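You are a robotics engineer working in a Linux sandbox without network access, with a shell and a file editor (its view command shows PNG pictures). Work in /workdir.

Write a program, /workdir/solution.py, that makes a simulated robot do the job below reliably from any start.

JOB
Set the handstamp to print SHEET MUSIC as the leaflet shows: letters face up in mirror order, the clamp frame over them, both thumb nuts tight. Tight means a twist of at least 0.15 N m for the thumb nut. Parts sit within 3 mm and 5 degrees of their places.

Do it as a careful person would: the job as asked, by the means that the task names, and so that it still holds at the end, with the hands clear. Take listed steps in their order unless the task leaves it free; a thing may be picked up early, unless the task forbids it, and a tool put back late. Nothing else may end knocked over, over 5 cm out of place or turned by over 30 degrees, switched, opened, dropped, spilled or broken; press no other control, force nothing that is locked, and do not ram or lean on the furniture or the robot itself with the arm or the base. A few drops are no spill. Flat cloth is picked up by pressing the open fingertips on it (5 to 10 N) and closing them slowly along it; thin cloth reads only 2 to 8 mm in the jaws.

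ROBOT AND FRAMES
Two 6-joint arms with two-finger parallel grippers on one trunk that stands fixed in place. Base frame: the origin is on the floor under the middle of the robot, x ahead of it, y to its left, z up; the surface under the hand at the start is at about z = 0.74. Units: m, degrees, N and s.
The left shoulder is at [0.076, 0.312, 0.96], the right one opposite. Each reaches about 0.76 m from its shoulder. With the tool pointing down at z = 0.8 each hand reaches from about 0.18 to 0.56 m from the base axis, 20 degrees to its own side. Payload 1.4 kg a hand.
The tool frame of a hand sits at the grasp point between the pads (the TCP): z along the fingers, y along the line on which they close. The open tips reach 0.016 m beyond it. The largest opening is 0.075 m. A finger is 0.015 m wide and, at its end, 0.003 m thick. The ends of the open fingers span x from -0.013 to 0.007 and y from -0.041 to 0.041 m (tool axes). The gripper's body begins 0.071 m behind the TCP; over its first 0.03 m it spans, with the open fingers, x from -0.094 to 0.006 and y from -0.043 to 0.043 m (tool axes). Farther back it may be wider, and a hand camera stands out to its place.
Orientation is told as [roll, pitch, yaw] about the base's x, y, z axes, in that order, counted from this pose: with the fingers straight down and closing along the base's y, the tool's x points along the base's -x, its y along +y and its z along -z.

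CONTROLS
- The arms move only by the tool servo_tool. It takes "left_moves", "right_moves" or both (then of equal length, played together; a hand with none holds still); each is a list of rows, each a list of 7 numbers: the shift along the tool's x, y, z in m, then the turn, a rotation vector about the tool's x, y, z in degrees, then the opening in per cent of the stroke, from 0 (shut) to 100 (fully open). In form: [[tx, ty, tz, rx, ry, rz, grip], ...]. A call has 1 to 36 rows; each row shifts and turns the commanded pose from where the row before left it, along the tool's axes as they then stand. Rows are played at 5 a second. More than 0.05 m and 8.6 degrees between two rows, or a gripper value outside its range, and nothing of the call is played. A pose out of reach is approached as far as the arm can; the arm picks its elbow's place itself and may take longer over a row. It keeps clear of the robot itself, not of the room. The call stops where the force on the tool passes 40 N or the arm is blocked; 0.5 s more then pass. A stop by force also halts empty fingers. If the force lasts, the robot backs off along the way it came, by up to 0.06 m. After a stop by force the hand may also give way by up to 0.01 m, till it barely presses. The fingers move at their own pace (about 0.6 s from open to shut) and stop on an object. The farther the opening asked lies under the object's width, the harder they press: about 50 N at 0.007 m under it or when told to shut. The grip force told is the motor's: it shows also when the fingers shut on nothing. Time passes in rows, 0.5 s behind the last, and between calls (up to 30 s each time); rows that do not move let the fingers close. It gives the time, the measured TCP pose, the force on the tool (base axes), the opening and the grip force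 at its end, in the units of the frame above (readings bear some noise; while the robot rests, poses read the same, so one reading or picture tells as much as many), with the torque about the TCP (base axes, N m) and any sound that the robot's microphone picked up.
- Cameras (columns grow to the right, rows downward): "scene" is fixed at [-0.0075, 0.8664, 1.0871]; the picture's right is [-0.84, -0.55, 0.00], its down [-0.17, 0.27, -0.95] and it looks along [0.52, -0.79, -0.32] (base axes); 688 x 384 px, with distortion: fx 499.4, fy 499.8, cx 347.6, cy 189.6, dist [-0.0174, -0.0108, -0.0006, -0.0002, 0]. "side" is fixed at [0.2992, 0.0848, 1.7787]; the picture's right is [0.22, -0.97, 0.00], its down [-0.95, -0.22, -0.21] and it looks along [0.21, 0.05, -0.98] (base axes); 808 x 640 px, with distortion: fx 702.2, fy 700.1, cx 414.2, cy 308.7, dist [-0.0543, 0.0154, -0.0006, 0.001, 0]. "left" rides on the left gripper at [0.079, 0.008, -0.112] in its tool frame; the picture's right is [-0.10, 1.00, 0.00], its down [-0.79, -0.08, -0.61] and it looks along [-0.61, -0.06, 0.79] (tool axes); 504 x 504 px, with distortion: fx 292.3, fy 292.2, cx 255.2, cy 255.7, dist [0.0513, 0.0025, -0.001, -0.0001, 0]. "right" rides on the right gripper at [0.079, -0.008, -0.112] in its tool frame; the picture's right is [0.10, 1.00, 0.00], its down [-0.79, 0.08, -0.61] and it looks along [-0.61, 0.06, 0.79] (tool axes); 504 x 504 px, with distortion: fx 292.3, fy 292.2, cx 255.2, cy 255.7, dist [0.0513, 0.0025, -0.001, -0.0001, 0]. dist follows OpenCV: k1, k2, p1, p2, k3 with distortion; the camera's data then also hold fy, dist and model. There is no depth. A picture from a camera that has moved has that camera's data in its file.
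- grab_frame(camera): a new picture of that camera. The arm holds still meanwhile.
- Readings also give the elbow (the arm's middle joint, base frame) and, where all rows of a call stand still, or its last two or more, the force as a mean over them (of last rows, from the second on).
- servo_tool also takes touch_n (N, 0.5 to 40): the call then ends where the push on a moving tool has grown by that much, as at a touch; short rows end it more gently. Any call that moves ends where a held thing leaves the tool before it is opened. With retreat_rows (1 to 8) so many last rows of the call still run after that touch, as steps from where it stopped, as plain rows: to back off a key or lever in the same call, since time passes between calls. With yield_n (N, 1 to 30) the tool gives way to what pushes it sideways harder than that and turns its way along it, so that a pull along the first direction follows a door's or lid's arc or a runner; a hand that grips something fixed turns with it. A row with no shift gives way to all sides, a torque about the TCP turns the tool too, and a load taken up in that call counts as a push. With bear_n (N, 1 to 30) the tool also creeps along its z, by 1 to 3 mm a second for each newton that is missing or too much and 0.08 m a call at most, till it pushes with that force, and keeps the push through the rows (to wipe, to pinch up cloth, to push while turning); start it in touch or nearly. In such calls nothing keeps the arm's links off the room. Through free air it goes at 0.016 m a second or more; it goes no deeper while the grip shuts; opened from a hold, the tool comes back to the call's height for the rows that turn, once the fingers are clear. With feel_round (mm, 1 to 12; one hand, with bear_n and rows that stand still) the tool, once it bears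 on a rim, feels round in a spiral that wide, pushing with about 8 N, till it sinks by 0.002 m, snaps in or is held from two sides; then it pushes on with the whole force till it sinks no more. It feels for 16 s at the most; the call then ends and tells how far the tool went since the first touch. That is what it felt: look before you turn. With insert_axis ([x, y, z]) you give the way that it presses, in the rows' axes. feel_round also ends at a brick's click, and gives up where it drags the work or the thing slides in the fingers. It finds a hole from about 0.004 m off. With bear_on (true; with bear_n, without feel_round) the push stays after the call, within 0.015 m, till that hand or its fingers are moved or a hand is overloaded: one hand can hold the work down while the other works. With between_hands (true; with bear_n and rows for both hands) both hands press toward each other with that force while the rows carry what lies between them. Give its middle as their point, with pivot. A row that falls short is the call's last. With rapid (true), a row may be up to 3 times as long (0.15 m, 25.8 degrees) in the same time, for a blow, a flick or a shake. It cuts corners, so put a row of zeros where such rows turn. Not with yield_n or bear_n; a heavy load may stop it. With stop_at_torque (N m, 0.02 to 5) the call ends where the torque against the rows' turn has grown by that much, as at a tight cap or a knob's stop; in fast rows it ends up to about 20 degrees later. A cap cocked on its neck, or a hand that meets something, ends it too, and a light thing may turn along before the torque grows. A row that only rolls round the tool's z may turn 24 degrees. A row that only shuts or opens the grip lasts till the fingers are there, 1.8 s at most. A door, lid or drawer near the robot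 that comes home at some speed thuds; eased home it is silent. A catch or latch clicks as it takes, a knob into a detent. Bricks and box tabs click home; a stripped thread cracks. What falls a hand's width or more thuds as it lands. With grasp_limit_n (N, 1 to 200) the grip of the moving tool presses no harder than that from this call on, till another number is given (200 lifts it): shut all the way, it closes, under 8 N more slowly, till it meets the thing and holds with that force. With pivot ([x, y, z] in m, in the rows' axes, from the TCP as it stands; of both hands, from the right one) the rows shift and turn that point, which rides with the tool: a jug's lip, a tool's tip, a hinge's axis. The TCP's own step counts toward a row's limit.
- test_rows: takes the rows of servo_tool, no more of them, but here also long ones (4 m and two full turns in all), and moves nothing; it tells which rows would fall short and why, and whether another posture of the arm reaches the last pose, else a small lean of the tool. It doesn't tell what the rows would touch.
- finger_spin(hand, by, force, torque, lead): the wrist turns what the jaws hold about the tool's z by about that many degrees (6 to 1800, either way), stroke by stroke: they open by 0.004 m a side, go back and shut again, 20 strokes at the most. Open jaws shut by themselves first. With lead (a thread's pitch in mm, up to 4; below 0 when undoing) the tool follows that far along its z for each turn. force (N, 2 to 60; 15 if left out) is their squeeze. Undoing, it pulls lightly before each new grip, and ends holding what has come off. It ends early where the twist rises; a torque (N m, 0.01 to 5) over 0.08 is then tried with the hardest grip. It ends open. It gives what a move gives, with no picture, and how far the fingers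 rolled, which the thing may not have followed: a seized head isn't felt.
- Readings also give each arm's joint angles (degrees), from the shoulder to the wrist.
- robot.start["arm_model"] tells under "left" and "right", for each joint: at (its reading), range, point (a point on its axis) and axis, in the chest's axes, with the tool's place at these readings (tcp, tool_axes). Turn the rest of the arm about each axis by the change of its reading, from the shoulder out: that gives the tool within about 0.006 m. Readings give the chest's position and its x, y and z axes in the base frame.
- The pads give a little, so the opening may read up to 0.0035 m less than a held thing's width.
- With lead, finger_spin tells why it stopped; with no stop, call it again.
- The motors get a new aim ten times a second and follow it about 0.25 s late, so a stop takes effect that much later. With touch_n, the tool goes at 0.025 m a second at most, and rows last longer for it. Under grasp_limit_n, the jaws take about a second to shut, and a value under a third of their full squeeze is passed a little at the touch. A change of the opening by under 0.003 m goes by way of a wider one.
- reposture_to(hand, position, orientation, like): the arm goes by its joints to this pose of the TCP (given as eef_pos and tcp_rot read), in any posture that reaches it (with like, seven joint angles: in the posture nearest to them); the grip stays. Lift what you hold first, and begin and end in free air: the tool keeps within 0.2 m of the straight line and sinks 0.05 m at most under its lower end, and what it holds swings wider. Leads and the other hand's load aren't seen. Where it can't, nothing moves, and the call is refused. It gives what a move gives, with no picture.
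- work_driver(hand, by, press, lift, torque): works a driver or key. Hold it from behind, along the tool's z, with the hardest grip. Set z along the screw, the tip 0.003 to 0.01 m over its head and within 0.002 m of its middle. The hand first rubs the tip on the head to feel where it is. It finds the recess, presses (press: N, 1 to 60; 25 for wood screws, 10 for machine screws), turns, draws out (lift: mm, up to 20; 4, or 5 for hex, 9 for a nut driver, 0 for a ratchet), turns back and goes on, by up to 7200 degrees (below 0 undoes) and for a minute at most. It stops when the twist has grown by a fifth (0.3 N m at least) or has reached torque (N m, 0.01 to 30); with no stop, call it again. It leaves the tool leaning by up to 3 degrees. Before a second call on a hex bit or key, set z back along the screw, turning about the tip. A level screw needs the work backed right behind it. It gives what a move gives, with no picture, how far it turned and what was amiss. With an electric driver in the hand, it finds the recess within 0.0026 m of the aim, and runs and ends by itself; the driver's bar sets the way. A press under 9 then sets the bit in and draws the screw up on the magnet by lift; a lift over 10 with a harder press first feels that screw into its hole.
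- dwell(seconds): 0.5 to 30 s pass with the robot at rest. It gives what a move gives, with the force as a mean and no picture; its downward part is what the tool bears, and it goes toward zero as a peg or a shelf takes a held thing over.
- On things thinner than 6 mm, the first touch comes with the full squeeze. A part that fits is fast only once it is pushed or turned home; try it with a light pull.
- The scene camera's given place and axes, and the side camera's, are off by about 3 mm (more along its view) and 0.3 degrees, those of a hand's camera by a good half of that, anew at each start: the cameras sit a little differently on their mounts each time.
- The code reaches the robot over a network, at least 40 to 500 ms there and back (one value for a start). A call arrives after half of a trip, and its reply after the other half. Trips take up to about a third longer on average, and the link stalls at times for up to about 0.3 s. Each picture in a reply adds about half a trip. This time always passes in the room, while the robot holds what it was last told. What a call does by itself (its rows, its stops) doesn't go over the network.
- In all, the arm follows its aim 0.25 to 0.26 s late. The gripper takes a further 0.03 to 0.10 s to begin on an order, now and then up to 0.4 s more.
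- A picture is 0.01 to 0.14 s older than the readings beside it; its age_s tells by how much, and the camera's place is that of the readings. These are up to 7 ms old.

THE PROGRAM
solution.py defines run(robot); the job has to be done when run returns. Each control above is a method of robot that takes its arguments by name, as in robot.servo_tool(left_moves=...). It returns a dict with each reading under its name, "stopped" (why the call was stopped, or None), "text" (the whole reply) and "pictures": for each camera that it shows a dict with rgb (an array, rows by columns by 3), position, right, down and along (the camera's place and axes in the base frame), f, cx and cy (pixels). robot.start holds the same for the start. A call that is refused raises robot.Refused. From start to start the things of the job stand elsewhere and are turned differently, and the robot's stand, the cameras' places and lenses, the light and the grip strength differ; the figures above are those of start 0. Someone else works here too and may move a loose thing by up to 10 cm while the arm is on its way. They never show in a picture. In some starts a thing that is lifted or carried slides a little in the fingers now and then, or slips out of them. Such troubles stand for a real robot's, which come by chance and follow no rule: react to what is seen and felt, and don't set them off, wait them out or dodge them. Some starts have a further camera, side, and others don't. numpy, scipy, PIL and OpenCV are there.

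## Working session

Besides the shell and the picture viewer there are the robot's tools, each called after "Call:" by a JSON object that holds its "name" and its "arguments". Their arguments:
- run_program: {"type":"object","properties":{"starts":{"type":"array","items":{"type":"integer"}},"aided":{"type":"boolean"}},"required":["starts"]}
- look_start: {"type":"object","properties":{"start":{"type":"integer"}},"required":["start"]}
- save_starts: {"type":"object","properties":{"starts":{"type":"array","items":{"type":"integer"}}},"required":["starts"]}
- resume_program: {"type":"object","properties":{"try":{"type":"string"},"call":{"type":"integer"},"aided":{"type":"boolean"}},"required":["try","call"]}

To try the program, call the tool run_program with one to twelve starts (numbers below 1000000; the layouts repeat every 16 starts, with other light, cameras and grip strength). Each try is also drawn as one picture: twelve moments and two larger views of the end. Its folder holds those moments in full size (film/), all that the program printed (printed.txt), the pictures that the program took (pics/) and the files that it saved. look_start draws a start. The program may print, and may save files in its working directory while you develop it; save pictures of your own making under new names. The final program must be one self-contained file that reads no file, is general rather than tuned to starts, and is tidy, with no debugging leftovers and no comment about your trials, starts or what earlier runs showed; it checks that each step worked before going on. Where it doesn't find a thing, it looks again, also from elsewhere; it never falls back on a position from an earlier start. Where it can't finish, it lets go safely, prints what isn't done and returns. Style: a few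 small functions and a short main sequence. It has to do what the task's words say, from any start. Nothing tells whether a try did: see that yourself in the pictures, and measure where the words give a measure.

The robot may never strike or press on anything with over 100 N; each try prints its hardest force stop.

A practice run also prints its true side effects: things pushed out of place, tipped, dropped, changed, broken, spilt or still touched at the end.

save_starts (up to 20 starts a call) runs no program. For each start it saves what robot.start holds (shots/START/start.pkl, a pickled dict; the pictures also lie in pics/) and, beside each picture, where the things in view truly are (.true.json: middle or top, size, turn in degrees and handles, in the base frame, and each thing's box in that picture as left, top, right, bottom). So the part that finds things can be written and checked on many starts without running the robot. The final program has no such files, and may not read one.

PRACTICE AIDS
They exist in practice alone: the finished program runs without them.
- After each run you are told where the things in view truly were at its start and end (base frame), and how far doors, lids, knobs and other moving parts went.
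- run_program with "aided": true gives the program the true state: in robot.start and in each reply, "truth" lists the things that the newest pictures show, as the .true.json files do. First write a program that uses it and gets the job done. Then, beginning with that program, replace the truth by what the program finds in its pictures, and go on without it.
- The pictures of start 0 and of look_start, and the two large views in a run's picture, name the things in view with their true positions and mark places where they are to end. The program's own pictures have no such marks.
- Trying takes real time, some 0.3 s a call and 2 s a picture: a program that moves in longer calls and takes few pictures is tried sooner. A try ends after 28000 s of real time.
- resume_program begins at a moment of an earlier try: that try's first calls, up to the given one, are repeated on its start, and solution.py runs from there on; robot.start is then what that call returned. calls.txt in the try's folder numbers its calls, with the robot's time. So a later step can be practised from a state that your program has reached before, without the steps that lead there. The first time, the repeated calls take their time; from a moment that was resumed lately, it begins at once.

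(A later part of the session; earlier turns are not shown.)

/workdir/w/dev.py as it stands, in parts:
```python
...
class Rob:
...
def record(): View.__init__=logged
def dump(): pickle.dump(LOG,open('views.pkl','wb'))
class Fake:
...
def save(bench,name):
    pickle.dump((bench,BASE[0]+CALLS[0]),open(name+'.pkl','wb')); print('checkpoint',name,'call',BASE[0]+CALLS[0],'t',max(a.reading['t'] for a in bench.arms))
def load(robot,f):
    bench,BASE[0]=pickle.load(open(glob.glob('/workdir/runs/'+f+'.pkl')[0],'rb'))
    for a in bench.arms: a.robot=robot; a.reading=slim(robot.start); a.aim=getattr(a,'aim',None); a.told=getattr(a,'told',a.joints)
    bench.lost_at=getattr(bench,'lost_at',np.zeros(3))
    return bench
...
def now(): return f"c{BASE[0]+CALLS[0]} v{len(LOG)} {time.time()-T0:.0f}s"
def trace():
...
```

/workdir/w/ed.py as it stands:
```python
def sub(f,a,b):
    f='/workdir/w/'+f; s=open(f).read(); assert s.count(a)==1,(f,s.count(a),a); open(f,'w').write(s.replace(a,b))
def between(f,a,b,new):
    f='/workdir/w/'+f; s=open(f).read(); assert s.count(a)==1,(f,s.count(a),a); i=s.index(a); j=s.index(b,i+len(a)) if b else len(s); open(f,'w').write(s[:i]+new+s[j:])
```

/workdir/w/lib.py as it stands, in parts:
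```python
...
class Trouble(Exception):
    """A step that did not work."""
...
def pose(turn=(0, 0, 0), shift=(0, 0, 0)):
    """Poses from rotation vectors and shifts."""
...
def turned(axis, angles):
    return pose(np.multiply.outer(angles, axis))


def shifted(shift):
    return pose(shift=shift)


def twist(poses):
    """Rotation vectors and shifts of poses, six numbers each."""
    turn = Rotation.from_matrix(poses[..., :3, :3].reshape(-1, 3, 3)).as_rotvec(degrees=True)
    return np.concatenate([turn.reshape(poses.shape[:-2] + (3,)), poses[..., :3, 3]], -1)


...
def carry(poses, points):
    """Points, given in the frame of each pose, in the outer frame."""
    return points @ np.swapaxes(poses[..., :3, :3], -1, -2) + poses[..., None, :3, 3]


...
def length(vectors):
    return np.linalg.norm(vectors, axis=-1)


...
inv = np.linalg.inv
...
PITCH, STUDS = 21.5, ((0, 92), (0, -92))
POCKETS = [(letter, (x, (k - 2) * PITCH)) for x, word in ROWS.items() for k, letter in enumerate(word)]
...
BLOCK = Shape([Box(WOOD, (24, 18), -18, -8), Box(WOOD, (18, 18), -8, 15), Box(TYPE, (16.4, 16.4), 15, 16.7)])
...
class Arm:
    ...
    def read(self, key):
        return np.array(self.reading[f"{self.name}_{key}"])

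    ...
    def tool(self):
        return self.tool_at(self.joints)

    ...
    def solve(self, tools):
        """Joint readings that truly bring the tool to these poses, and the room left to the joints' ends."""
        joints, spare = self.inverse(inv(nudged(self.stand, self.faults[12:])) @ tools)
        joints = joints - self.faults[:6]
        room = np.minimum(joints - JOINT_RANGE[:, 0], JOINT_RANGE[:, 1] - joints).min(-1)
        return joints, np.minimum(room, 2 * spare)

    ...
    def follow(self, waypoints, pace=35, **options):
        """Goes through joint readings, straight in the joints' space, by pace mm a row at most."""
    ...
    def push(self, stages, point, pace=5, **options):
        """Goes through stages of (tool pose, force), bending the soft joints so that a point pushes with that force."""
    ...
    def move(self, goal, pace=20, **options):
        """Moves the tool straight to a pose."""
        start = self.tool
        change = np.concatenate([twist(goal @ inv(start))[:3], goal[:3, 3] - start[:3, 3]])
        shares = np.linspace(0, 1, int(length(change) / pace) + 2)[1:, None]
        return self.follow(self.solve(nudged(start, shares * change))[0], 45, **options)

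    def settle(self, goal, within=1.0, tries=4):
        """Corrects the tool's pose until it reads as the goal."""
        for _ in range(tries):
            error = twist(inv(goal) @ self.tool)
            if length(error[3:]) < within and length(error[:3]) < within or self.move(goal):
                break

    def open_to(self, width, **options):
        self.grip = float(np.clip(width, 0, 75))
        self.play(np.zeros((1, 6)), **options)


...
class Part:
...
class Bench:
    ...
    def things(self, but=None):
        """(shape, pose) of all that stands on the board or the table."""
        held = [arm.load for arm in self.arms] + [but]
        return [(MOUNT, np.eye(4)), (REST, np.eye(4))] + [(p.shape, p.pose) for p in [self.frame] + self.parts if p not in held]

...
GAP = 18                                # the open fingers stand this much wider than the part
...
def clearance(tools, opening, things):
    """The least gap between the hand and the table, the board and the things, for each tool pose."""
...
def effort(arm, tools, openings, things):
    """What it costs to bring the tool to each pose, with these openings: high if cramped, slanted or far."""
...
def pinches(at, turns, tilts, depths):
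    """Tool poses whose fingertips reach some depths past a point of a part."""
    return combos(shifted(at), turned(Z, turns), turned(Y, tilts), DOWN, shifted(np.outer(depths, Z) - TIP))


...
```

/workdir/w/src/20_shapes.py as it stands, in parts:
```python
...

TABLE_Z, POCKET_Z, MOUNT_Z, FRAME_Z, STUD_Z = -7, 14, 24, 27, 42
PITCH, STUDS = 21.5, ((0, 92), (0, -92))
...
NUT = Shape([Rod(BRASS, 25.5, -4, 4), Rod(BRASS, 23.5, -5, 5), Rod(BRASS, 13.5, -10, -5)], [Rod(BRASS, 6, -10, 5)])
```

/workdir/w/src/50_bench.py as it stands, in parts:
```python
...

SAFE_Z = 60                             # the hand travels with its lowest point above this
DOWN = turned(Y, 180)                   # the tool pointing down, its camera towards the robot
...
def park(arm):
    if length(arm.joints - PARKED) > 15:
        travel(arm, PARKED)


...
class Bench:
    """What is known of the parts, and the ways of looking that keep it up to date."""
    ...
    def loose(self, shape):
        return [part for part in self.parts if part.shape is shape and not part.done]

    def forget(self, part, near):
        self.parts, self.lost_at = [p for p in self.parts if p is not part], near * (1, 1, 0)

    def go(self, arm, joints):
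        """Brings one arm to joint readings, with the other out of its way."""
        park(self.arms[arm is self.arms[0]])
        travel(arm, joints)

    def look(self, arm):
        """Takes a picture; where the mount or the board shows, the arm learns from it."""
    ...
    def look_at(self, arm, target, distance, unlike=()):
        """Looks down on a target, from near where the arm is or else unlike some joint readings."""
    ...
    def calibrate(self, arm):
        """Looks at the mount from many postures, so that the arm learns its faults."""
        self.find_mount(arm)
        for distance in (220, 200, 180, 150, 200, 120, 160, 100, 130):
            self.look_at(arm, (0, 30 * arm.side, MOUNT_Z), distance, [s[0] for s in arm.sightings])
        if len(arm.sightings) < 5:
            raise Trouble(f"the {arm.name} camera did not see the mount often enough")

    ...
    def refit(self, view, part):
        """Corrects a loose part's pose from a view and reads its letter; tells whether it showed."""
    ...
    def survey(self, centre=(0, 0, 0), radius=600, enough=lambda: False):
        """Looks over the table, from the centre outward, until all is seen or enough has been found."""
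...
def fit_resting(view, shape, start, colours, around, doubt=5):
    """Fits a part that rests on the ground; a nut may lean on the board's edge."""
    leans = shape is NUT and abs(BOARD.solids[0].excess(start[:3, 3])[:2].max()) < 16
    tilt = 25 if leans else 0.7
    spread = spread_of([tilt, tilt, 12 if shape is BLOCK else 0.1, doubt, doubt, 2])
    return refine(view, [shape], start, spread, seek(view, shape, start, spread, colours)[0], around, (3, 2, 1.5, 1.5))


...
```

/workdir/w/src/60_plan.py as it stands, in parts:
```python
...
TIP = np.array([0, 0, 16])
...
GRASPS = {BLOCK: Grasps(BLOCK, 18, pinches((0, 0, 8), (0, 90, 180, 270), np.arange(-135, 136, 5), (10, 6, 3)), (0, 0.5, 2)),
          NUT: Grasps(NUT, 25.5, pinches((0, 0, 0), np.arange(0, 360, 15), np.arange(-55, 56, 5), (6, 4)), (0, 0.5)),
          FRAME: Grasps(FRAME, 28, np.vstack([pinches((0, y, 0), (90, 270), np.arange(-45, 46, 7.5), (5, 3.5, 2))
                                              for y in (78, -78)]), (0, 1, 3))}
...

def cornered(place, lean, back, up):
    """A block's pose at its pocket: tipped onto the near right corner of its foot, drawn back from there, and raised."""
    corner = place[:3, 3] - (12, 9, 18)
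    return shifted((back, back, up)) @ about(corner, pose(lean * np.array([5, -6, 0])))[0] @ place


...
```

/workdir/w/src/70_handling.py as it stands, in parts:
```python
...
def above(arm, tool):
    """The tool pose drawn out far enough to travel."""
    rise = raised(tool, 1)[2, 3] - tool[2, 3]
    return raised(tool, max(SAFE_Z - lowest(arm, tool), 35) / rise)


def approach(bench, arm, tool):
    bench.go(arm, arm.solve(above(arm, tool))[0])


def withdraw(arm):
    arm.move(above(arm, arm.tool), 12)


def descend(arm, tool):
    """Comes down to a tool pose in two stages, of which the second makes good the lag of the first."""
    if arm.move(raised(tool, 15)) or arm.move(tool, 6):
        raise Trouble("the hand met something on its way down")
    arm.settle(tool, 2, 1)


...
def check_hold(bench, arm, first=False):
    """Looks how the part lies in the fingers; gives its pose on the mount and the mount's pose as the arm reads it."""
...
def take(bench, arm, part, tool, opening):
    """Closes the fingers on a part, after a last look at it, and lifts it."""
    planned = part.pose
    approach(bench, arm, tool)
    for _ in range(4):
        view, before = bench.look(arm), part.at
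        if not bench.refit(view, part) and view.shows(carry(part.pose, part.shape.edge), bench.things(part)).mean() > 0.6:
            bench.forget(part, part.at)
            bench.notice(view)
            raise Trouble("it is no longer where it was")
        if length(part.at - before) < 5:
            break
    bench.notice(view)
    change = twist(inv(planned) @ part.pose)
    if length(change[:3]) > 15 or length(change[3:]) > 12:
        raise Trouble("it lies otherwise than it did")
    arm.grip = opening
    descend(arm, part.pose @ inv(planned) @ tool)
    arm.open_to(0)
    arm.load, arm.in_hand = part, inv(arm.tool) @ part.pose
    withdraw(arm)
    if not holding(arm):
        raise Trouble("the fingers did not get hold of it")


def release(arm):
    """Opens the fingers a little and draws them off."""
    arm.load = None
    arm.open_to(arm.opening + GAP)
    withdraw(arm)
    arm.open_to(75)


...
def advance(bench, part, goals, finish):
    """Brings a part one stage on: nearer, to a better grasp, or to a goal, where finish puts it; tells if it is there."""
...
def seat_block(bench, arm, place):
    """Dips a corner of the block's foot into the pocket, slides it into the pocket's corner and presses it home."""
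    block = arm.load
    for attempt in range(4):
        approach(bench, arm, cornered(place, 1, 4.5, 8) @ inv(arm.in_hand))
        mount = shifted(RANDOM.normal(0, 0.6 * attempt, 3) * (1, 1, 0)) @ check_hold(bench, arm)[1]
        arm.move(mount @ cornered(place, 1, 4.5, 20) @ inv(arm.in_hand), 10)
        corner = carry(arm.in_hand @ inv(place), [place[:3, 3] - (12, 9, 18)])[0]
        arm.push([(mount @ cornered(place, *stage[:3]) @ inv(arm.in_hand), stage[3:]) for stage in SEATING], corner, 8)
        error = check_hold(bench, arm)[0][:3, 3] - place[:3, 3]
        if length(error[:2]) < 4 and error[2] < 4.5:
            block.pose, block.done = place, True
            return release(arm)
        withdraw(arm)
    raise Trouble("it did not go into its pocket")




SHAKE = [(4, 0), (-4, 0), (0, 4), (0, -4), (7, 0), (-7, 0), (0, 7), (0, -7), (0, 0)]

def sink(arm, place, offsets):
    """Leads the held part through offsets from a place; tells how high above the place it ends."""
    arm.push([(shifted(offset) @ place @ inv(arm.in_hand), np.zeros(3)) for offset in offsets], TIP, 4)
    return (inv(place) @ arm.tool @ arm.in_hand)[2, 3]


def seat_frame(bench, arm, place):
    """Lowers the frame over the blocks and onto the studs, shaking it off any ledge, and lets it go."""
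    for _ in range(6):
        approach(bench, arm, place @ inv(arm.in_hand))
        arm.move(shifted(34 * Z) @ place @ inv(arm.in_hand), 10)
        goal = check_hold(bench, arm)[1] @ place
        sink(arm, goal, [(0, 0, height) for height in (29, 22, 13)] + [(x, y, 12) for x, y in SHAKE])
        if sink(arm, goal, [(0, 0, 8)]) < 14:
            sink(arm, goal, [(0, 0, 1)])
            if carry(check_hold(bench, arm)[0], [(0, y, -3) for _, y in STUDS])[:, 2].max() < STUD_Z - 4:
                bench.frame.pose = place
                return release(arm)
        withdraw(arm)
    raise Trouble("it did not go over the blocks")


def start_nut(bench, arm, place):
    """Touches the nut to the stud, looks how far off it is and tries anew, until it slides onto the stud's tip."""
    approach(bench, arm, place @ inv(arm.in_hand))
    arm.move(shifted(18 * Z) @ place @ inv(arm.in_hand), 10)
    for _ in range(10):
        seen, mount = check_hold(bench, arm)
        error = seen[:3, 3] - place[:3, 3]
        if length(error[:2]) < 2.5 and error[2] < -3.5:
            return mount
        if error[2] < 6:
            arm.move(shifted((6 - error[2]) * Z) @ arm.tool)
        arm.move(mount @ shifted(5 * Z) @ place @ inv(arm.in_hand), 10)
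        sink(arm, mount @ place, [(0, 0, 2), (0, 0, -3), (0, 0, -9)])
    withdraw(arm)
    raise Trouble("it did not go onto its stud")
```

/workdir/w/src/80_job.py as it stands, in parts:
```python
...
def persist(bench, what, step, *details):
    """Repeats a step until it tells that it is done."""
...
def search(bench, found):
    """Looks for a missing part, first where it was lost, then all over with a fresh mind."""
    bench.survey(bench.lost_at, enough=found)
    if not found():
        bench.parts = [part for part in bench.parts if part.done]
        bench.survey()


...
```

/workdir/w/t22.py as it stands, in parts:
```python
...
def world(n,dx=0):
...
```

Call:
{"name": "resume_program", "arguments": {"try": "029_start0", "call": 498, "aided": true}}

```text
start 0: the program ran to its end; ended at 1071 s after 53 calls; force stops 0; side effects: stamp nut is still touched; picture: runs/031_start0/film.png
truly, at the start (base frame, m): letter s block middle [0.512, -0.151, 0.765], turned 113.0 degrees; letter h block middle [0.585, 0.402, 0.765], turned 119.0 degrees; letter e block middle [0.575, -0.025, 0.765], turned 79.0 degrees; letter e block middle [0.519, 0.431, 0.765], turned -180.0 degrees; letter t block middle [0.31, 0.15, 0.758], turned 62.0 degrees; letter m block middle [0.348, 0.508, 0.749], turned 7.0 degrees; letter u block middle [0.552, -0.196, 0.765], turned 3.0 degrees; letter s block middle [0.353, 0.251, 0.758], turned 176.0 degrees; letter i block middle [0.346, 0.425, 0.751], turned 83.0 degrees; letter c block middle [0.523, -0.113, 0.765], turned 100.0 degrees; clamp frame middle [0.587, 0.15, 0.764], turned -90.0 degrees; thumb nut middle [0.354, 0.047, 0.747], turned -29.0 degrees; thumb nut middle [0.623, 0.004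, 0.754], turned 38.0 degrees; stamp mount middle [0.485, 0.15, 0.768], turned -90.0 degrees; stamp project board middle [0.515, 0.15, 0.743], turned -90.0 degrees
truly, at the end (base frame, m): letter s block middle [0.464, 0.151, 0.779], turned -90.0 degrees; letter h block middle [0.504, 0.129, 0.779], turned 90.0 degrees; letter e block middle [0.504, 0.172, 0.779], turned -90.0 degrees; letter e block middle [0.504, 0.15, 0.779], turned -91.0 degrees; letter t block middle [0.504, 0.193, 0.779], turned -90.0 degrees; letter m block middle [0.464, 0.108, 0.779], turned -91.0 degrees; letter u block middle [0.464, 0.129, 0.779], turned -91.0 degrees; letter s block middle [0.504, 0.107, 0.779], turned 89.0 degrees; letter i block middle [0.465, 0.172, 0.779], turned 90.0 degrees; letter c block middle [0.465, 0.193, 0.779], turned -90.0 degrees; clamp frame middle [0.484, 0.15, 0.774], turned -90.0 degrees; thumb nut middle [0.485, 0.242, 0.784], turned -13.0 degrees; thumb nut middle [0.623, 0.004, 0.754], turned 38.0 degrees; stamp mount middle [0.484, 0.15, 0.768], turned -91.0 degrees; stamp project board middle [0.515, 0.15, 0.743], turned -90.0 degrees; frame rest middle [0.587, 0.15, 0.754], turned -90.0 degrees
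2, 0.784], 4.0), ([0.485, 0.15, 0.768], -90.0)] []
25 -16 [-14.47  -1.93   0.02  -1.2 ] F[ 2.5 -0.3  3.2] M[0.   0.02 0.18] op 24.9 t 1046.8 None 24.5 [([0.485, 0.242, 0.784], 4.0), ([0.485, 0.15, 0.768], -90.0)] []
35 20 [20.14  0.59  1.56  0.59] F[-5.5  1.6  4.9] M[ 0.12 -0.03  0.03] op 24.9 t 1052.4 None 32.5 [([0.485, 0.242, 0.784], 4.0), ([0.485, 0.15, 0.768], -90.0)] []
35 14 [15.24  1.23  0.34  0.61] F[-7.2  0.   5.3] M[-0.01 -0.07  0.19] op 24.8 t 1053.6 None 32.0 [([0.485, 0.242, 0.784], 4.0), ([0.485, 0.15, 0.768], -90.0)] []
35 8 [8.74 0.19 0.03 0.27] F[-5.1 -0.9  3.4] M[ 0.08 -0.02  0.07] op 24.5 t 1054.6 None 29.7 [([0.485, 0.242, 0.784], 4.0), ([0.485, 0.15, 0.768], -90.0)] []
35 2 [ 3.54  0.24 -0.1   0.65] F[ 9.  -0.3  3.7] M[0.   0.17 0.2 ] op 24.0 t 1055.6 None 28.5 [([0.485, 0.242, 0.784], 4.0), ([0.485, 0.15, 0.768], -90.0)] []
35 -4 [-1.16 -0.2  -0.25  0.54] F[ 5.3 -0.8  4.9] M[0.13 0.05 0.35] op 24.0 t 1056.7 None 28.9 [([0.485, 0.242, 0.784], 2.0), ([0.485, 0.15, 0.768], -90.0)] []
35 -10 [-6.87 -0.39 -0.32  0.44] F[ 5.  -0.6  3.8] M[ 0.1  -0.08  0.42] op 24.4 t 1057.7 None 29.9 [([0.485, 0.242, 0.784], -1.0), ([0.485, 0.15, 0.768], -90.0)] []
35 -16 [-13.37  -1.87   0.24   0.3 ] F[2.7 0.1 4.5] M[ 0.05 -0.08  0.4 ] op 24.7 t 1058.8 None 32.3 [([0.485, 0.242, 0.784], -2.0), ([0.485, 0.15, 0.768], -90.0)] []
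200 20 [20.04  0.59  0.5   1.3 ] F[ 1.3 -0.6  4.7] M[-0.1  -0.04  0.02] op 24.9 t 1064.2 None 50.6 [([0.485, 0.242, 0.784], -2.0), ([0.485, 0.15, 0.768], -90.0)] []
200 14 [17.14  0.27 -0.06  1.25] F[-3.3  0.   3.1] M[0.23 0.02 0.46] op 24.9 t 1065.2 None 49.1 [([0.485, 0.242, 0.784], -4.0), ([0.485, 0.15, 0.768], -90.0)] []
200 8 [12.14  0.29 -0.09  1.13] F[-8.3  0.2  3.8] M[ 0.16 -0.05  0.58] op 24.9 t 1066.2 None 49.9 [([0.485, 0.242, 0.784], -9.0), ([0.485, 0.15, 0.768], -90.0)] []
200 2 [5.94 1.   0.1  0.98] F[-8.7  0.6  4.5] M[0.21 0.13 0.59] op 24.9 t 1067.3 None 50.4 [([0.485, 0.242, 0.784], -12.0), ([0.484, 0.15, 0.768], -90.0)] []
200 -4 [-0.86 -0.11 -0.06  1.23] F[ 1.8 -0.3  2.6] M[-0.01  0.05  0.44] op 24.6 t 1068.4 None 49.4 [([0.485, 0.242, 0.784], -12.0), ([0.484, 0.15, 0.768], -90.0)] []
200 -10 [-7.97 -1.06  0.04  0.8 ] F[-2.  -0.1  4.2] M[ 0.11 -0.05  0.29] op 23.9 t 1069.4 None 49.7 [([0.485, 0.242, 0.784], -12.0), ([0.484, 0.15, 0.768], -91.0)] []
200 -16 [-13.27  -1.04   0.08   0.96] F[ 4.1 -0.7  4.6] M[0.02 0.11 0.37] op 23.5 t 1070.4 None 50.0 [([0.485, 0.242, 0.784], -12.0), ([0.484, 0.15, 0.768], -91.0)] []
```

```bash
cd /workdir; head -9 runs/031_start0/printed.txt | cut -c1-220
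```

```text
F[ 6.4 -1.4  1.3] M[0.06 0.05 0.1 ] op 24.3 t 1034.2 None [([0.485, 0.242, 0.784], 15.0), ([0.485, 0.15, 0.768], -90.0)]
25 20 [20.15 -1.06  0.49 -0.95] F[-3.7  0.1  4.4] M[ 0.01 -0.03  0.07] op 24.3 t 1039.8 None 21.8 [([0.485, 0.242, 0.784], 15.0), ([0.485, 0.15, 0.768], -90.0)] []
25 14 [15.35 -0.13  0.36 -0.58] F[ 6.6 -1.3  3.1] M[0.1  0.09 0.1 ] op 24.0 t 1041.0 None 24.5 [([0.485, 0.242, 0.784], 15.0), ([0.485, 0.15, 0.768], -90.0)] []
25 8 [ 9.84 -0.15 -0.57 -0.65] F[7.9 0.5 3.4] M[-0.07  0.11  0.33] op 24.0 t 1042.1 None 24.0 [([0.485, 0.242, 0.784], 11.0), ([0.485, 0.15, 0.768], -90.0)] []
25 2 [ 4.24 -0.24 -0.26 -0.98] F[-9.9  1.2  3.2] M[ 0.04 -0.05  0.32] op 24.0 t 1043.2 None 24.5 [([0.485, 0.242, 0.784], 7.0), ([0.485, 0.15, 0.768], -90.0)] []
25 -4 [-1.26  0.17 -0.21 -0.98] F[-0.1 -0.5  3.4] M[-0.01 -0.03  0.32] op 24.3 t 1044.2 None 25.8 [([0.485, 0.242, 0.784], 4.0), ([0.485, 0.15, 0.768], -90.0)] []
25 -10 [-7.76 -1.01 -0.28 -0.92] F[-5.6 -0.5  1.5] M[ 0.1  -0.03  0.33] op 24.9 t 1045.3 None 28.1 [([0.485, 0.242, 0.784], 4.0), ([0.485, 0.15, 0.768], -90.0)] []
25 -16 [-14.47  -1.93   0.02  -1.2 ] F[ 2.5 -0.3  3.2] M[0.   0.02 0.18] op 24.9 t 1046.8 None 24.5 [([0.485, 0.242, 0.784], 4.0), ([0.485, 0.15, 0.768], -90.0)] []
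35 20 [20.14  0.59  1.56  0.59] F[-5.5  1.6  4.9] M[ 0.12 -0.03  0.03] op 24.9 t 1052.4 None 32.5 [([0.485, 0.242, 0.784], 4.0), ([0.485, 0.15, 0.768], -90.0)] []
```

```bash
cd /workdir/w; cat t22.py; cat summ2.py | head -30; cat build.py ed.py
```

```text
from dev import *
import json
def world(n,dx=0):
    b=Bench(type('R',(),{'start':{'chest position':[0,0,.96],'left_opening':.075,'right_opening':.075}})); T=truth(n)
    m=[t for t in T if t['name']=='stamp mount'][0]
    for a in b.arms: a.stand=shifted(-1000*np.array([m['centre'][0]+dx/1000,m['centre'][1],.747]))@a.shoulder
    for t in T:
        g=ground(t['at']); at=np.array([*t['at'][:2],g])
        if 'letter' in t['name']:
            rest=RESTING[BLOCK][{0:0,90:1,97:2}[t['tilt']]]
            b.parts.append(Part(BLOCK,shifted(at)@turned(Z,t['yaw']+90)@rest,t['name'][7].upper()))
        elif 'nut' in t['name']: b.parts.append(Part(NUT,shifted(at)@RESTING[NUT][0]))
    return b
def desc(tool): 
    return f"sl{angle_between(tool[:3,2],-Z):.0f}{'c' if tool[2,0]<0 else 'b'} sk{np.degrees(np.arcsin(tool[2,1])):.0f}"
if __name__=='__main__':
  for n in map(int,sys.argv[2:]):
    b=world(n,float(sys.argv[1])); print('== layout',n,b.arms[0].stand[:3,3]); t0=time.time()
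    for letter,at in POCKETS:
        p=[p for p in b.parts if p.letter==letter and not p.done][0]; out=[]; lying=not upright(p.pose)
        try:
            for k in range(4):
                r=Route(b,p,pocket_goals(letter,at)); arm,tool,g,_=r.first_pick(); arm.load=p; arm.in_hand=inv(g)
                P,goal=r.next_place(arm); arm.load=None; t2=P@g; y=twist(tool@inv(p.pose@g))[2]; p.pose=P
                if P[2,2]>.8: p.pose=shifted((*P[:2,3],P[2,3] if goal else ground(P[:3,3])+18))@turned(Z,np.degrees(np.arctan2(P[1,0],P[0,0])))
                out.append(f"{arm.name[0]} {desc(tool)} y{y:.0f} -> {desc(t2)} ({r.cost:.0f})")
                if goal: break
        except Trouble as e: out.append('FAIL '+str(e)); p.pose=pocket_goals(letter,at)[0,-1]; arm.load=None
        p.done=True; (len(out)>2 or 'FAIL' in out[-1] or lying or 'sl55' in out[0] or 'sl6' in out[0]) and print(letter,' ; '.join(out))
    print(time.time()-t0)
import pickle,json,glob,numpy as np,sys
for i in sys.argv[1:]:
    s=pickle.load(open(f'shots/{i}/start.pkl','rb'))
    P=s['pictures']
    print('==',i,list(P), 'L',s['left_eef_pos'],'R',s['right_eef_pos'], P['side']['position'],P['scene']['position'],P['left']['f'],P['left']['cx'],P['left']['rgb'].shape, P['left']['dist'])
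    th={}
    for f in glob.glob(f'shots/{i}/pics/*.true.json'):
        for t in json.load(open(f))['things']:
            th[(t['name'],tuple(t.get('centre',t.get('top',[]))))]=t
    o=[]
    for k,t in sorted(th.items()):
        if 'size' not in t: continue
        if t['name'] in('frame rest','clamp frame'): continue
        n=t['name'].replace('letter ','').replace(' block','')
        o.append(f"{n} {t['centre'][0]},{t['centre'][1]},{t['centre'][2]} y{t['yaw']:.0f}"+(f" TILT{t['tilt']}" if t['tilt'] else ''))
    print('    ',' | '.join(o))
import glob,sys
src=''.join(open(f).read() for f in sorted(glob.glob('/workdir/w/src/*.py'))).rstrip()+'\n'
open('/workdir/w/lib.py','w').write(src)
if 'final' in sys.argv: open('/workdir/solution.py','w').write(src)
print(len(src.splitlines()),'lines')
def sub(f,a,b):
    f='/workdir/w/'+f; s=open(f).read(); assert s.count(a)==1,(f,s.count(a),a); open(f,'w').write(s.replace(a,b))
def between(f,a,b,new):
    f='/workdir/w/'+f; s=open(f).read(); assert s.count(a)==1,(f,s.count(a),a); i=s.index(a); j=s.index(b,i+len(a)) if b else len(s); open(f,'w').write(s[:i]+new+s[j:])
```

```bash
cd /workdir/w
cat > t42.py <<'EOF'
from dev import *
from t22 import world
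def best_stroke(bench, place, things):
    yaws, options = np.arange(180, -181, -10), []
    for arm in bench.arms:
        tilts=np.arange(-50, 51, 10)
        tools = place @ turned(Z, yaws) @ pinches((0, 0, 0), [0], tilts, [3])[:, None]
        cost = effort(arm, tools, [25.5 + GAP], things)
        for count in range(4, 18):
            means = np.lib.stride_tricks.sliding_window_view(cost, count, 1).mean(-1) + 60 / (count - 1)
            tilt, first = np.unravel_index(means.argmin(), means.shape)
            options.append((means.min(), arm, tools[tilt, first:first + count],tilts[tilt],yaws[first],yaws[first+count-1]))
    return min(options, key=lambda o: o[0])
for n in range(16):
    b=world(n); t0=time.time()
    b.parts=[Part(BLOCK,shifted((*at,32))) for _,at in POCKETS]; b.frame.pose=shifted(27*Z)
    out=[]
    for at in STUDS:
        c,arm,tools,tilt,y0,y1=best_stroke(b,shifted((*at,40)),b.things())
        out.append(f"{arm.name:5} tilt {tilt:3} yaw {y0:4}..{y1:4} cost {c:5.1f} room {arm.solve(tools)[1].min():4.1f} gap {clearance(tools,43.5,b.things()).min():.1f}")
    print(n,(-b.arms[0].stand[:2,3]+(60,300)).round(),' | '.join(out),round(time.time()-t0,1))
EOF
OMP_NUM_THREADS=1 python3 t42.py
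```

```text
Traceback (most recent call last):
  File "/workdir/w/t42.py", line 15, in <module>
    b=world(n); t0=time.time()
  File "/workdir/w/t22.py", line 4, in world
    b=Bench(type('R',(),{'start':{'chest position':[0,0,.96],'left_opening':.075,'right_opening':.075}})); T=truth(n)
  File "/workdir/w/lib.py", line 654, in __init__
    self.arms = [Arm(robot, "left"), Arm(robot, "right")]
                 ~~~^^^^^^^^^^^^^^^
  File "/workdir/w/lib.py", line 219, in __init__
    self.told = self.joints
                ^^^^^^^^^^^
  File "/workdir/w/lib.py", line 253, in joints
    tool = shifted(1000 * self.read("eef_pos"))
                          ~~~~~~~~~^^^^^^^^^^^
  File "/workdir/w/lib.py", line 249, in read
    return np.array(self.reading[f"{self.name}_{key}"])
                    ~~~~~~~~~~~~^^^^^^^^^^^^^^^^^^^^^^
KeyError: 'left_eef_pos'
```

```bash
cd /workdir/w; python3 - <<'EOF'
from ed import *
sub('t22.py',"{'chest position':[0,0,.96],'left_opening':.075,'right_opening':.075}","{**Fake.start,'left_opening':.075,'right_opening':.075}")
EOF
OMP_NUM_THREADS=1 python3 t42.py
```

```text
0 [485. 150.] left  tilt   0 yaw   50..-110 cost   5.0 room 21.6 gap 6.4 | left  tilt -10 yaw   50..-110 cost   5.2 room 26.6 gap 5.2 0.1
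1 [535.   0.] left  tilt -20 yaw   60..-100 cost   5.8 room 17.4 gap 4.2 | right tilt -20 yaw  100.. -60 cost   5.8 room 17.4 gap 4.2 0.1
2 [485.  50.] left  tilt   0 yaw   40..-120 cost   5.1 room 23.0 gap 6.4 | right tilt -10 yaw  120.. -40 cost   5.2 room 22.8 gap 5.2 0.1
3 [485. 100.] left  tilt   0 yaw   50..-110 cost   5.0 room 27.2 gap 6.4 | left  tilt -20 yaw   50..-110 cost   5.7 room 18.1 gap 4.2 0.1
4 [535. 200.] left  tilt -10 yaw   80.. -80 cost   5.2 room 30.0 gap 5.2 | left  tilt -10 yaw   60..-100 cost   5.5 room 18.6 gap 5.2 0.1
5 [485.   0.] left  tilt -10 yaw   40..-120 cost   5.2 room 25.5 gap 5.2 | right tilt -10 yaw  120.. -40 cost   5.2 room 25.5 gap 5.2 0.1
6 [535. 100.] left  tilt -10 yaw   50..-110 cost   5.2 room 22.1 gap 5.2 | left  tilt -30 yaw   30.. -90 cost   7.9 room 24.1 gap 3.3 0.1
7 [485. 150.] left  tilt   0 yaw   50..-110 cost   5.0 room 21.6 gap 6.4 | left  tilt -10 yaw   50..-110 cost   5.2 room 26.6 gap 5.2 0.1
8 [535.  50.] left  tilt -10 yaw   50..-110 cost   5.3 room 21.2 gap 5.2 | right tilt -30 yaw  100.. -40 cost   7.0 room 23.8 gap 3.3 0.1
9 [485.  50.] left  tilt   0 yaw   40..-120 cost   5.1 room 23.0 gap 6.4 | right tilt -10 yaw  120.. -40 cost   5.2 room 22.8 gap 5.2 0.1
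10 [485. 150.] left  tilt   0 yaw   50..-110 cost   5.0 room 21.6 gap 6.4 | left  tilt -10 yaw   50..-110 cost   5.2 room 26.6 gap 5.2 0.1
11 [485. -50.] left  tilt -10 yaw   40..-120 cost   5.2 room 22.8 gap 5.2 | right tilt   0 yaw  120.. -40 cost   5.1 room 23.0 gap 6.4 0.1
12 [535.   0.] left  tilt -20 yaw   60..-100 cost   5.8 room 17.4 gap 4.2 | right tilt -20 yaw  100.. -60 cost   5.8 room 17.4 gap 4.2 0.1
13 [485. 100.] left  tilt   0 yaw   50..-110 cost   5.0 room 27.2 gap 6.4 | left  tilt -20 yaw   50..-110 cost   5.7 room 18.1 gap 4.2 0.1
14 [535. 100.] left  tilt -10 yaw   50..-110 cost   5.2 room 22.1 gap 5.2 | left  tilt -30 yaw   30.. -90 cost   7.9 room 24.1 gap 3.3 0.1
15 [485. 100.] left  tilt   0 yaw   50..-110 cost   5.0 room 27.2 gap 6.4 | left  tilt -20 yaw   50..-110 cost   5.7 room 18.1 gap 4.2 0.1
```

```bash
cd /workdir/w; python3 - <<'EOF'
from ed import *
sub('src/20_shapes.py',"TABLE_Z, POCKET_Z, MOUNT_Z, FRAME_Z, STUD_Z = -7, 14, 24, 27, 42","TABLE_Z, POCKET_Z, MOUNT_Z, FRAME_Z, NUT_Z, STUD_Z = -7, 14, 24, 27, 40, 42")
sub('src/50_bench.py',"SAFE_Z = 60 ","SAFE_Z = 64 ")
sub('src/50_bench.py',"12 if shape is BLOCK else 0.1, doubt","0.1 if shape is NUT else 12, doubt")
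sub('src/70_handling.py',"""    arm.move(above(arm, arm.tool), 12)
""","""    goal = above(arm, arm.tool)
    arm.move(goal, 12)
    arm.settle(goal, 4, 1)
""")
sub('src/70_handling.py',"""    arm.open_to(0)
    arm.load, arm.in_hand""","""    arm.open_to(0, grasp_limit_n=200)
    arm.load, arm.in_hand""")
sub('src/70_handling.py','''into its pocket")




SHAKE''','''into its pocket")


SHAKE''')
between('src/70_handling.py',"def seat_frame(",None,'''def seat_frame(bench, arm, place):
    """Lowers the frame over the blocks and onto the studs, shaking it off any ledge, and lets it go."""
    place = shifted((FRAME_Z - place[2, 3]) * Z) @ place
    for _ in range(6):
        approach(bench, arm, place @ inv(arm.in_hand))
        arm.move(shifted(34 * Z) @ place @ inv(arm.in_hand), 10)
        goal = check_hold(bench, arm)[1] @ place
        sink(arm, goal, [(0, 0, height) for height in (29, 22, 13)] + [(x, y, 12) for x, y in SHAKE])
        if sink(arm, goal, [(0, 0, 8)]) < 14:
            sink(arm, goal, [(0, 0, 1)])
            if carry(check_hold(bench, arm)[0], [(0, y, -3) for _, y in STUDS])[:, 2].max() < STUD_Z - 4:
                bench.frame.pose, bench.frame.done = place, True
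                return release(arm)
        withdraw(arm)
    raise Trouble("it did not go over the blocks")


def start_nut(bench, arm, place):
    """Touches the nut to the stud, looks how far off it is and tries anew, until it slides onto the stud's tip."""
    nut = arm.load
    approach(bench, arm, place @ inv(arm.in_hand))
    arm.move(shifted(24 * Z) @ place @ inv(arm.in_hand), 10)
    for _ in range(12):
        seen, mount = check_hold(bench, arm)
        error = seen[:3, 3] - place[:3, 3]
        if length(error[:2]) < 2.5 and error[2] < 2.5:
            nut.pose, nut.done = place, True
            return release(arm)
        if error[2] < 12:
            arm.move(shifted((12 - error[2]) * Z) @ arm.tool)
        arm.move(mount @ shifted(11 * Z) @ place @ inv(arm.in_hand), 10)
        sink(arm, mount @ place, [(0, 0, 8), (0, 0, 3), (0, 0, -3)])
    withdraw(arm)
    raise Trouble("it did not go onto its stud")


TWIST = 0.22            # N m beyond the arm's own friction; the job asks for 0.15
CLUTCH = 35             # with this grip, in N, the pads slip on a nut before its thread is strained


def turn_nut(arm, tools, **options):
    """Turns the gripped nut, pressing the mount down so that it stays; gives the twist that the arm reads."""
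    stopped = arm.push([(tool, -4 * Z) for tool in tools], TIP, 20, **options)
    return np.inf if stopped else arm.read("moment")[2]


def tighten(bench, nut):
    """Runs a nut down stroke by stroke; once it resists, turns it on in small steps until the twist is there."""
    nut.pose = shifted((*nut.at[:2], NUT_Z))
    arm, stroke = plan_stroke(bench, nut)
    approach(bench, arm, stroke[0])
    arm.grip, mounts, twists = GRASPS[NUT].width + GAP, [twist(bench.look(arm).mount)], [0.07]
    descend(arm, shifted(mounts[0][3:] * (1, 1, 0)) @ stroke[0])
    for _ in range(450 // len(stroke)):
        mounts.append(twist(bench.look(arm).mount))
        mount = np.median(mounts[-3:], 0)
        tools = pose(mount[:3] * Z, mount[3:] * (1, 1, 0)) @ stroke
        arm.follow(arm.solve(tools[:1])[0])
        arm.open_to(0, grasp_limit_n=CLUTCH)
        if arm.opening < 18:
            release(arm)
            bench.forget(nut, nut.at)
            raise Trouble("it has come off its stud")
        idle = min(np.median(twists), 0.15)
        if twists[-1] < idle + TWIST / 2:
            twists.append(turn_nut(arm, tools[1:], stop_at_torque=0.2))
        elif any(idle + TWIST < turn_nut(arm, [tool]) < np.inf for tool in tools[1:11]):
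            release(arm)
            return True
        else:
            twists.append(idle)
        arm.open_to(GRASPS[NUT].width + GAP)
        arm.follow(arm.solve(tools[length(tools[:, :3, 1] - arm.tool[:3, 1]).argmin()::-1])[0][::1])
    release(arm)
    raise Trouble("it does not get tight")
''')
sub('src/60_plan.py','''def cornered(''','''def plan_stroke(bench, nut):
    """The arm, and its tool poses 5 degrees apart, for a long and easy clockwise stroke at a nut."""
    strokes, options = nut.pose @ turned(Z, np.arange(180, -181, -5)) @ pinches((0, 0, 0), [0], np.arange(-50, 51, 10), [3])[:, None], []
    for arm in bench.arms:
        cost = effort(arm, strokes, [GRASPS[NUT].width + GAP], bench.things(nut))
        for count in range(13, 34, 4):
            means = np.lib.stride_tricks.sliding_window_view(cost, count, 1).mean(-1)
            lean, first = np.unravel_index(means.argmin(), means.shape)
            options.append((means.min() + 120 / count, arm, strokes[lean, first:first + count]))
    return min(options, key=lambda option: option[0])[1:]


def cornered(''')
sub('src/70_handling.py',"twists.append(turn_nut(arm, tools[1:], stop_at_torque=0.2))","twists.append(turn_nut(arm, tools[4::4], stop_at_torque=0.2))")
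sub('src/70_handling.py',"        arm.follow(arm.solve(tools[length(tools[:, :3, 1] - arm.tool[:3, 1]).argmin()::-1])[0][::1])\n",
"        reached = length(tools[:, :3, 1] - arm.tool[:3, 1]).argmin()\n        arm.follow(arm.solve(tools[:reached + 1:4][::-1])[0])\n")
sub('src/70_handling.py',"450 // len(stroke)","900 // len(stroke)")
open('src/80_job.py','a').write('''

def put_frame(bench):
    frame = bench.frame
    for arm in sorted(bench.arms, key=lambda a: length(a.stand[:3, 3] - frame.at)):
        view = bench.look_at(arm, frame.at - 40 * X, 220)
        if view and bench.refit(view, frame):
            goals = np.array([shifted(np.outer((56, 40), Z)) @ turned(Z, turn) for turn in (0, 180)])
            return advance(bench, frame, goals, seat_frame)
    raise Trouble("it is not where it was")


def fasten(bench, at):
    """One stage towards a tight nut on a stud: finding it, carrying it, or turning it."""
    stud = np.array([*at, NUT_Z])
    for part in bench.parts:
        if part.done and length(part.at - stud) < 10:
            return tighten(bench, part)
    if not bench.loose(NUT):
        return search(bench, lambda: bench.loose(NUT))
    nut = min(bench.loose(NUT), key=lambda part: length(part.at - stud))
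    advance(bench, nut, shifted(stud + np.outer((20, 6), Z))[None], start_nut)


def run(robot):
    bench = Bench(robot)
    steps = [(f"the letter {letter}", set_letter, letter, at) for letter, at in POCKETS]
    steps += [("the clamp frame", put_frame)] + [("a thumb nut", fasten, at) for at in STUDS]
    try:
        for arm in bench.arms:
            bench.calibrate(arm)
        bench.survey()
        while steps:
            persist(bench, *steps[0])
            steps.pop(0)
    except Trouble as trouble:
        print(f"Stopped: {trouble}. Not done: {', '.join(step[0] for step in steps)}.")
    for arm in bench.arms:
        park(arm)
''')
EOF
python3 build.py; cd ..; cat > solution.py <<'EOF'
import sys; sys.path.insert(0,'/workdir/w')
from dev import *
def run(robot):
    robot=Rob(robot); record(); trace()
    b=load(robot,'028_start0/started'); arm=b.arms[0]; b.frame.done=True
    tn=lib.turn_nut
    def t2(arm,tools,**k):
        r=tn(arm,tools,**k); print(now(),'turn',len(tools),round(r,2),'op %.1f'%arm.opening,(arm.tool[:3,3]).round(1),arm.reading['stopped'] or ''); return r
    lib.turn_nut=t2
    try:
        arm.load.pose,arm.load.done=shifted((0,92,46)),True; release(arm)
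        for at in STUDS:
            persist(b,'nut',fasten,at); save(b,f'nut{at[1]}')
        for a in b.arms: park(a)
    finally: dump()
EOF
```

```text
1421 lines
```

Call:
{"name": "resume_program", "arguments": {"try": "028_start0", "call": 410}}

```text
start 0: the program ran to its end; ended at 1333 s after 221 calls; force stops 0; side effects: none; picture: runs/032_start0/film.png
truly, at the start (base frame, m): letter s block middle [0.512, -0.151, 0.765], turned 113.0 degrees; letter h block middle [0.585, 0.402, 0.765], turned 119.0 degrees; letter e block middle [0.575, -0.025, 0.765], turned 79.0 degrees; letter e block middle [0.519, 0.431, 0.765], turned -180.0 degrees; letter t block middle [0.31, 0.15, 0.758], turned 62.0 degrees; letter m block middle [0.348, 0.508, 0.749], turned 7.0 degrees; letter u block middle [0.552, -0.196, 0.765], turned 3.0 degrees; letter s block middle [0.353, 0.251, 0.758], turned 176.0 degrees; letter i block middle [0.346, 0.425, 0.751], turned 83.0 degrees; letter c block middle [0.523, -0.113, 0.765], turned 100.0 degrees; clamp frame middle [0.587, 0.15, 0.764], turned -90.0 degrees; thumb nut middle [0.354, 0.047, 0.747], turned -29.0 degrees; thumb nut middle [0.623, 0.004, 0.754], turned 38.0 degrees; stamp mount middle [0.485, 0.15, 0.768], turned -90.0 degrees; stamp project board middle [0.515, 0.15, 0.743], turned -90.0 degrees
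truly, at the end (base frame, m): letter s block middle [0.462, 0.152, 0.779], turned -89.0 degrees; letter h block middle [0.501, 0.131, 0.779], turned 91.0 degrees; letter e block middle [0.501, 0.174, 0.779], turned -90.0 degrees; letter e block middle [0.501, 0.152, 0.779], turned -90.0 degrees; letter t block middle [0.501, 0.195, 0.779], turned -89.0 degrees; letter m block middle [0.462, 0.109, 0.779], turned -90.0 degrees; letter u block middle [0.462, 0.13, 0.779], turned -90.0 degrees; letter s block middle [0.502, 0.109, 0.779], turned 90.0 degrees; letter i block middle [0.461, 0.173, 0.779], turned 91.0 degrees; letter c block middle [0.461, 0.195, 0.779], turned -89.0 degrees; clamp frame middle [0.481, 0.152, 0.774], turned -89.0 degrees; thumb nut middle [0.481, 0.244, 0.784], turned 9.0 degrees; thumb nut middle [0.482, 0.06, 0.784], turned -1.0 degrees; closet door middle [0.227, -0.666, 1.056], slid to 0.88 (shut 0.0, open 0.88); pink t-shirt middle [0.539, -0.425, 0.775], its own corners (two of the hem, then the upper outer ends) [[0.458, -0.421, 0.742], [0.534, -0.402, 0.741], [0.555, -0.524, 0.741], [0.478, -0.352, 0.743]], the middle of its top edge [0.63, -0.478, 0.742], 17% lying open
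truly, parts that move: closet door slides from 0 (shut) to 880 (open) mm: 880 at the start, 880 to 880 on the way, 880 at the end
c421 v2 53s turn 8 0.09 op 25.0 [-2.1 89.6 50.5] 
c427 v3 82s turn 8 0.05 op 24.4 [-2.3 90.2 50.9] 
c433 v4 107s turn 8 0.07 op 24.9 [-2.2 90.8 52.9] 
c439 v5 135s turn 8 0.06 op 24.5 [-2.6 91.1 52.3] 
c445 v6 158s turn 8 0.06 op 24.4 [-2.8 90.5 52.7] 
c451 v7 183s turn 8 0.09 op 24.8 [-3.  91.1 51.1] 
c457 v8 213s turn 8 0.08 op 24.2 [-2.7 91.2 52.2] 
c463 v9 237s turn 8 0.06 op 24.7 [-2.4 93.2 52.3] 
c469 v10 273s turn 8 0.08 op 23.9 [-3.2 91.3 52.2] 
c475 v11 302s turn 8 0.11 op 24.8 [-3.1 92.8 52.3] 
c481 v12 326s turn 8 0.05 op 24.2 [-3.6 91.2 52.5] 
c487 v13 351s turn 8 0.06 op 24.7 [-3.5 91.4 53.5] 
c493 v14 372s turn 8 0.05 op 24.8 [-3.5 91.7 52.6] 
c499 v15 395s turn 8 inf op 24.0 [-4.1 93.1 53.4] stopped in row 18 (left hand): the torque grew by the amount asked; the commanded pose is now the measured one
c505 v16 409s turn 1 0.14 op 23.7 [-2.3 94.2 51.3] 
c506 v16 412s turn 1 0.3 op 23.7 [-2.  94.1 51.4] 
checkpoint nut92 call 509 t 1042.7
c509 v16 417s take left NUT None [ 138. -146.    9.] up0.97 sl34c sk1
c540 v23 523s turn 8 0.04 op 24.1 [ -4.5 -90.   50.8] 
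c546 v24 559s turn 8 0.08 op 24.9 [ -3.8 -91.1  50.9] 
c552 v25 605s turn 8 0.08 op 24.2 [ -3.2 -91.   47.8] 
c558 v26 644s turn 8 0.08 op 25.2 [ -3.3 -91.2  46.2] 
c564 v27 686s turn 8 0.1 op 24.3 [ -2.9 -91.1  50.8] 
c570 v28 728s turn 8 0.08 op 24.8 [ -2.3 -90.4  48.8] 
c576 v29 771s turn 8 0.08 op 24.6 [ -1.9 -90.3  52.5] 
c582 v30 806s turn 8 0.05 op 24.5 [ -1.7 -89.4  49.5] 
c588 v31 862s turn 8 0.07 op 24.8 [ -2.2 -91.4  49.1] 
c594 v32 920s turn 8 0.09 op 23.9 [ -0.7 -89.6  50.1] 
c600 v33 973s turn 8 0.1 op 24.7 [ -0.5 -90.   50.9] 
c606 v34 1023s turn 8 0.1 op 23.9 [ -1.  -90.6  49.9] 
c612 v35 1067s turn 8 0.06 op 25.0 [ -1.4 -89.8  50.5] 
c618 v36 1095s turn 8 inf op 24.2 [ -2.6 -90.   51.4] stopped in row 19 (left hand): the torque grew by the amount asked; the commanded pose is now the measured one
c624 v37 1109s turn 1 0.17 op 23.8 [ -3.  -91.3  52.6] 
c625 v37 1111s turn 1 0.25 op 23.8 [ -3.1 -91.4  52.8] 
c626 v37 1113s turn 1 0.17 op 23.7 [ -3.2 -91.5  52.5] 
c627 v37 1115s turn 1 0.44 op 23.7 [ -2.8 -90.9  52.6] 
checkpoint nut-92 call 630 t 1328.4
```

View /workdir/runs/032_start0/film.png

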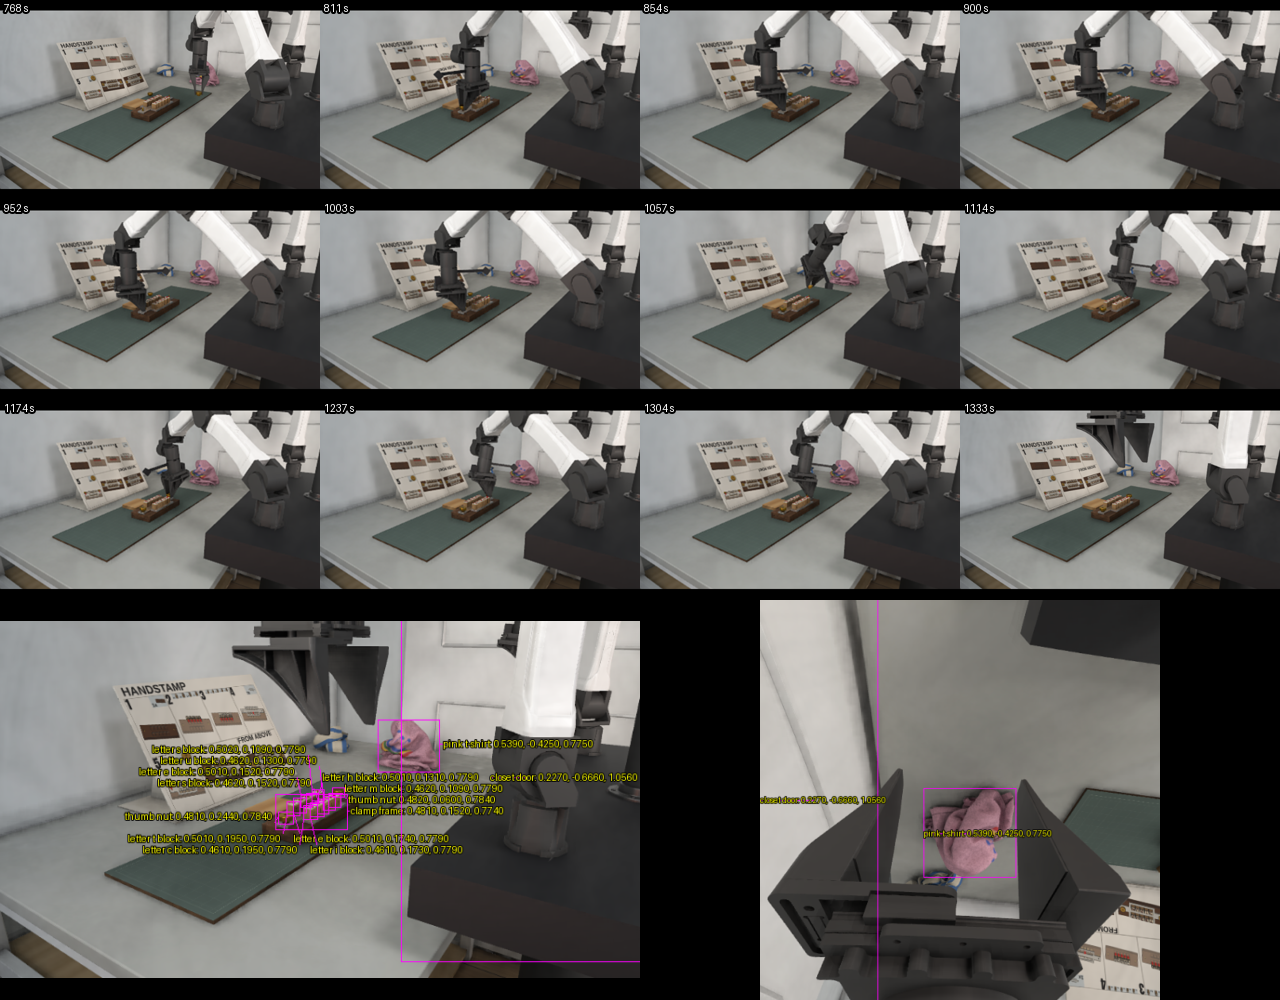

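```bash
cd /workdir; df -h . | tail -1; ls runs/032_start0 runs/032_start0/pics | head -20; du -sh runs; cat w/t33.py; head -5 runs/032_start0/calls.txt; free -m
```

```text
/dev/vda        252G  2.6G   79G   4% /
runs/032_start0:
calls.txt
film
film.png
nut-92.pkl
nut92.pkl
pics
printed.txt
solution.py
views.pkl

runs/032_start0/pics:
463_left.json
463_left.png
468_left.json
468_left.png
471_left.json
471_left.png
478_left.json
478_left.png
679M	runs
from dev import *
V=pickle.load(open(f'../runs/{sys.argv[1]}/views.pkl','rb'))
ids=eval(sys.argv[2]); ims=[]
for k in ids:
    v=mkview(V[k]); im=cv2.resize(np.clip(v.rgb[:,:,::-1]*1.2,0,255).astype(np.uint8),None,fx=float(sys.argv[3]),fy=float(sys.argv[3]),interpolation=cv2.INTER_CUBIC)
    ims.append(label(im[:int(400*float(sys.argv[3]))],k))
sheet(ims,int(sys.argv[4]))
1 3.5 s servo_tool
2 7.2 s servo_tool
3 7.3 s grab_frame
4 11.2 s servo_tool
5 11.3 s grab_frame
               total        used        free      shared  buff/cache   available
Mem:            3984         278        3760          13         139        3706
Swap:              0           0           0
```

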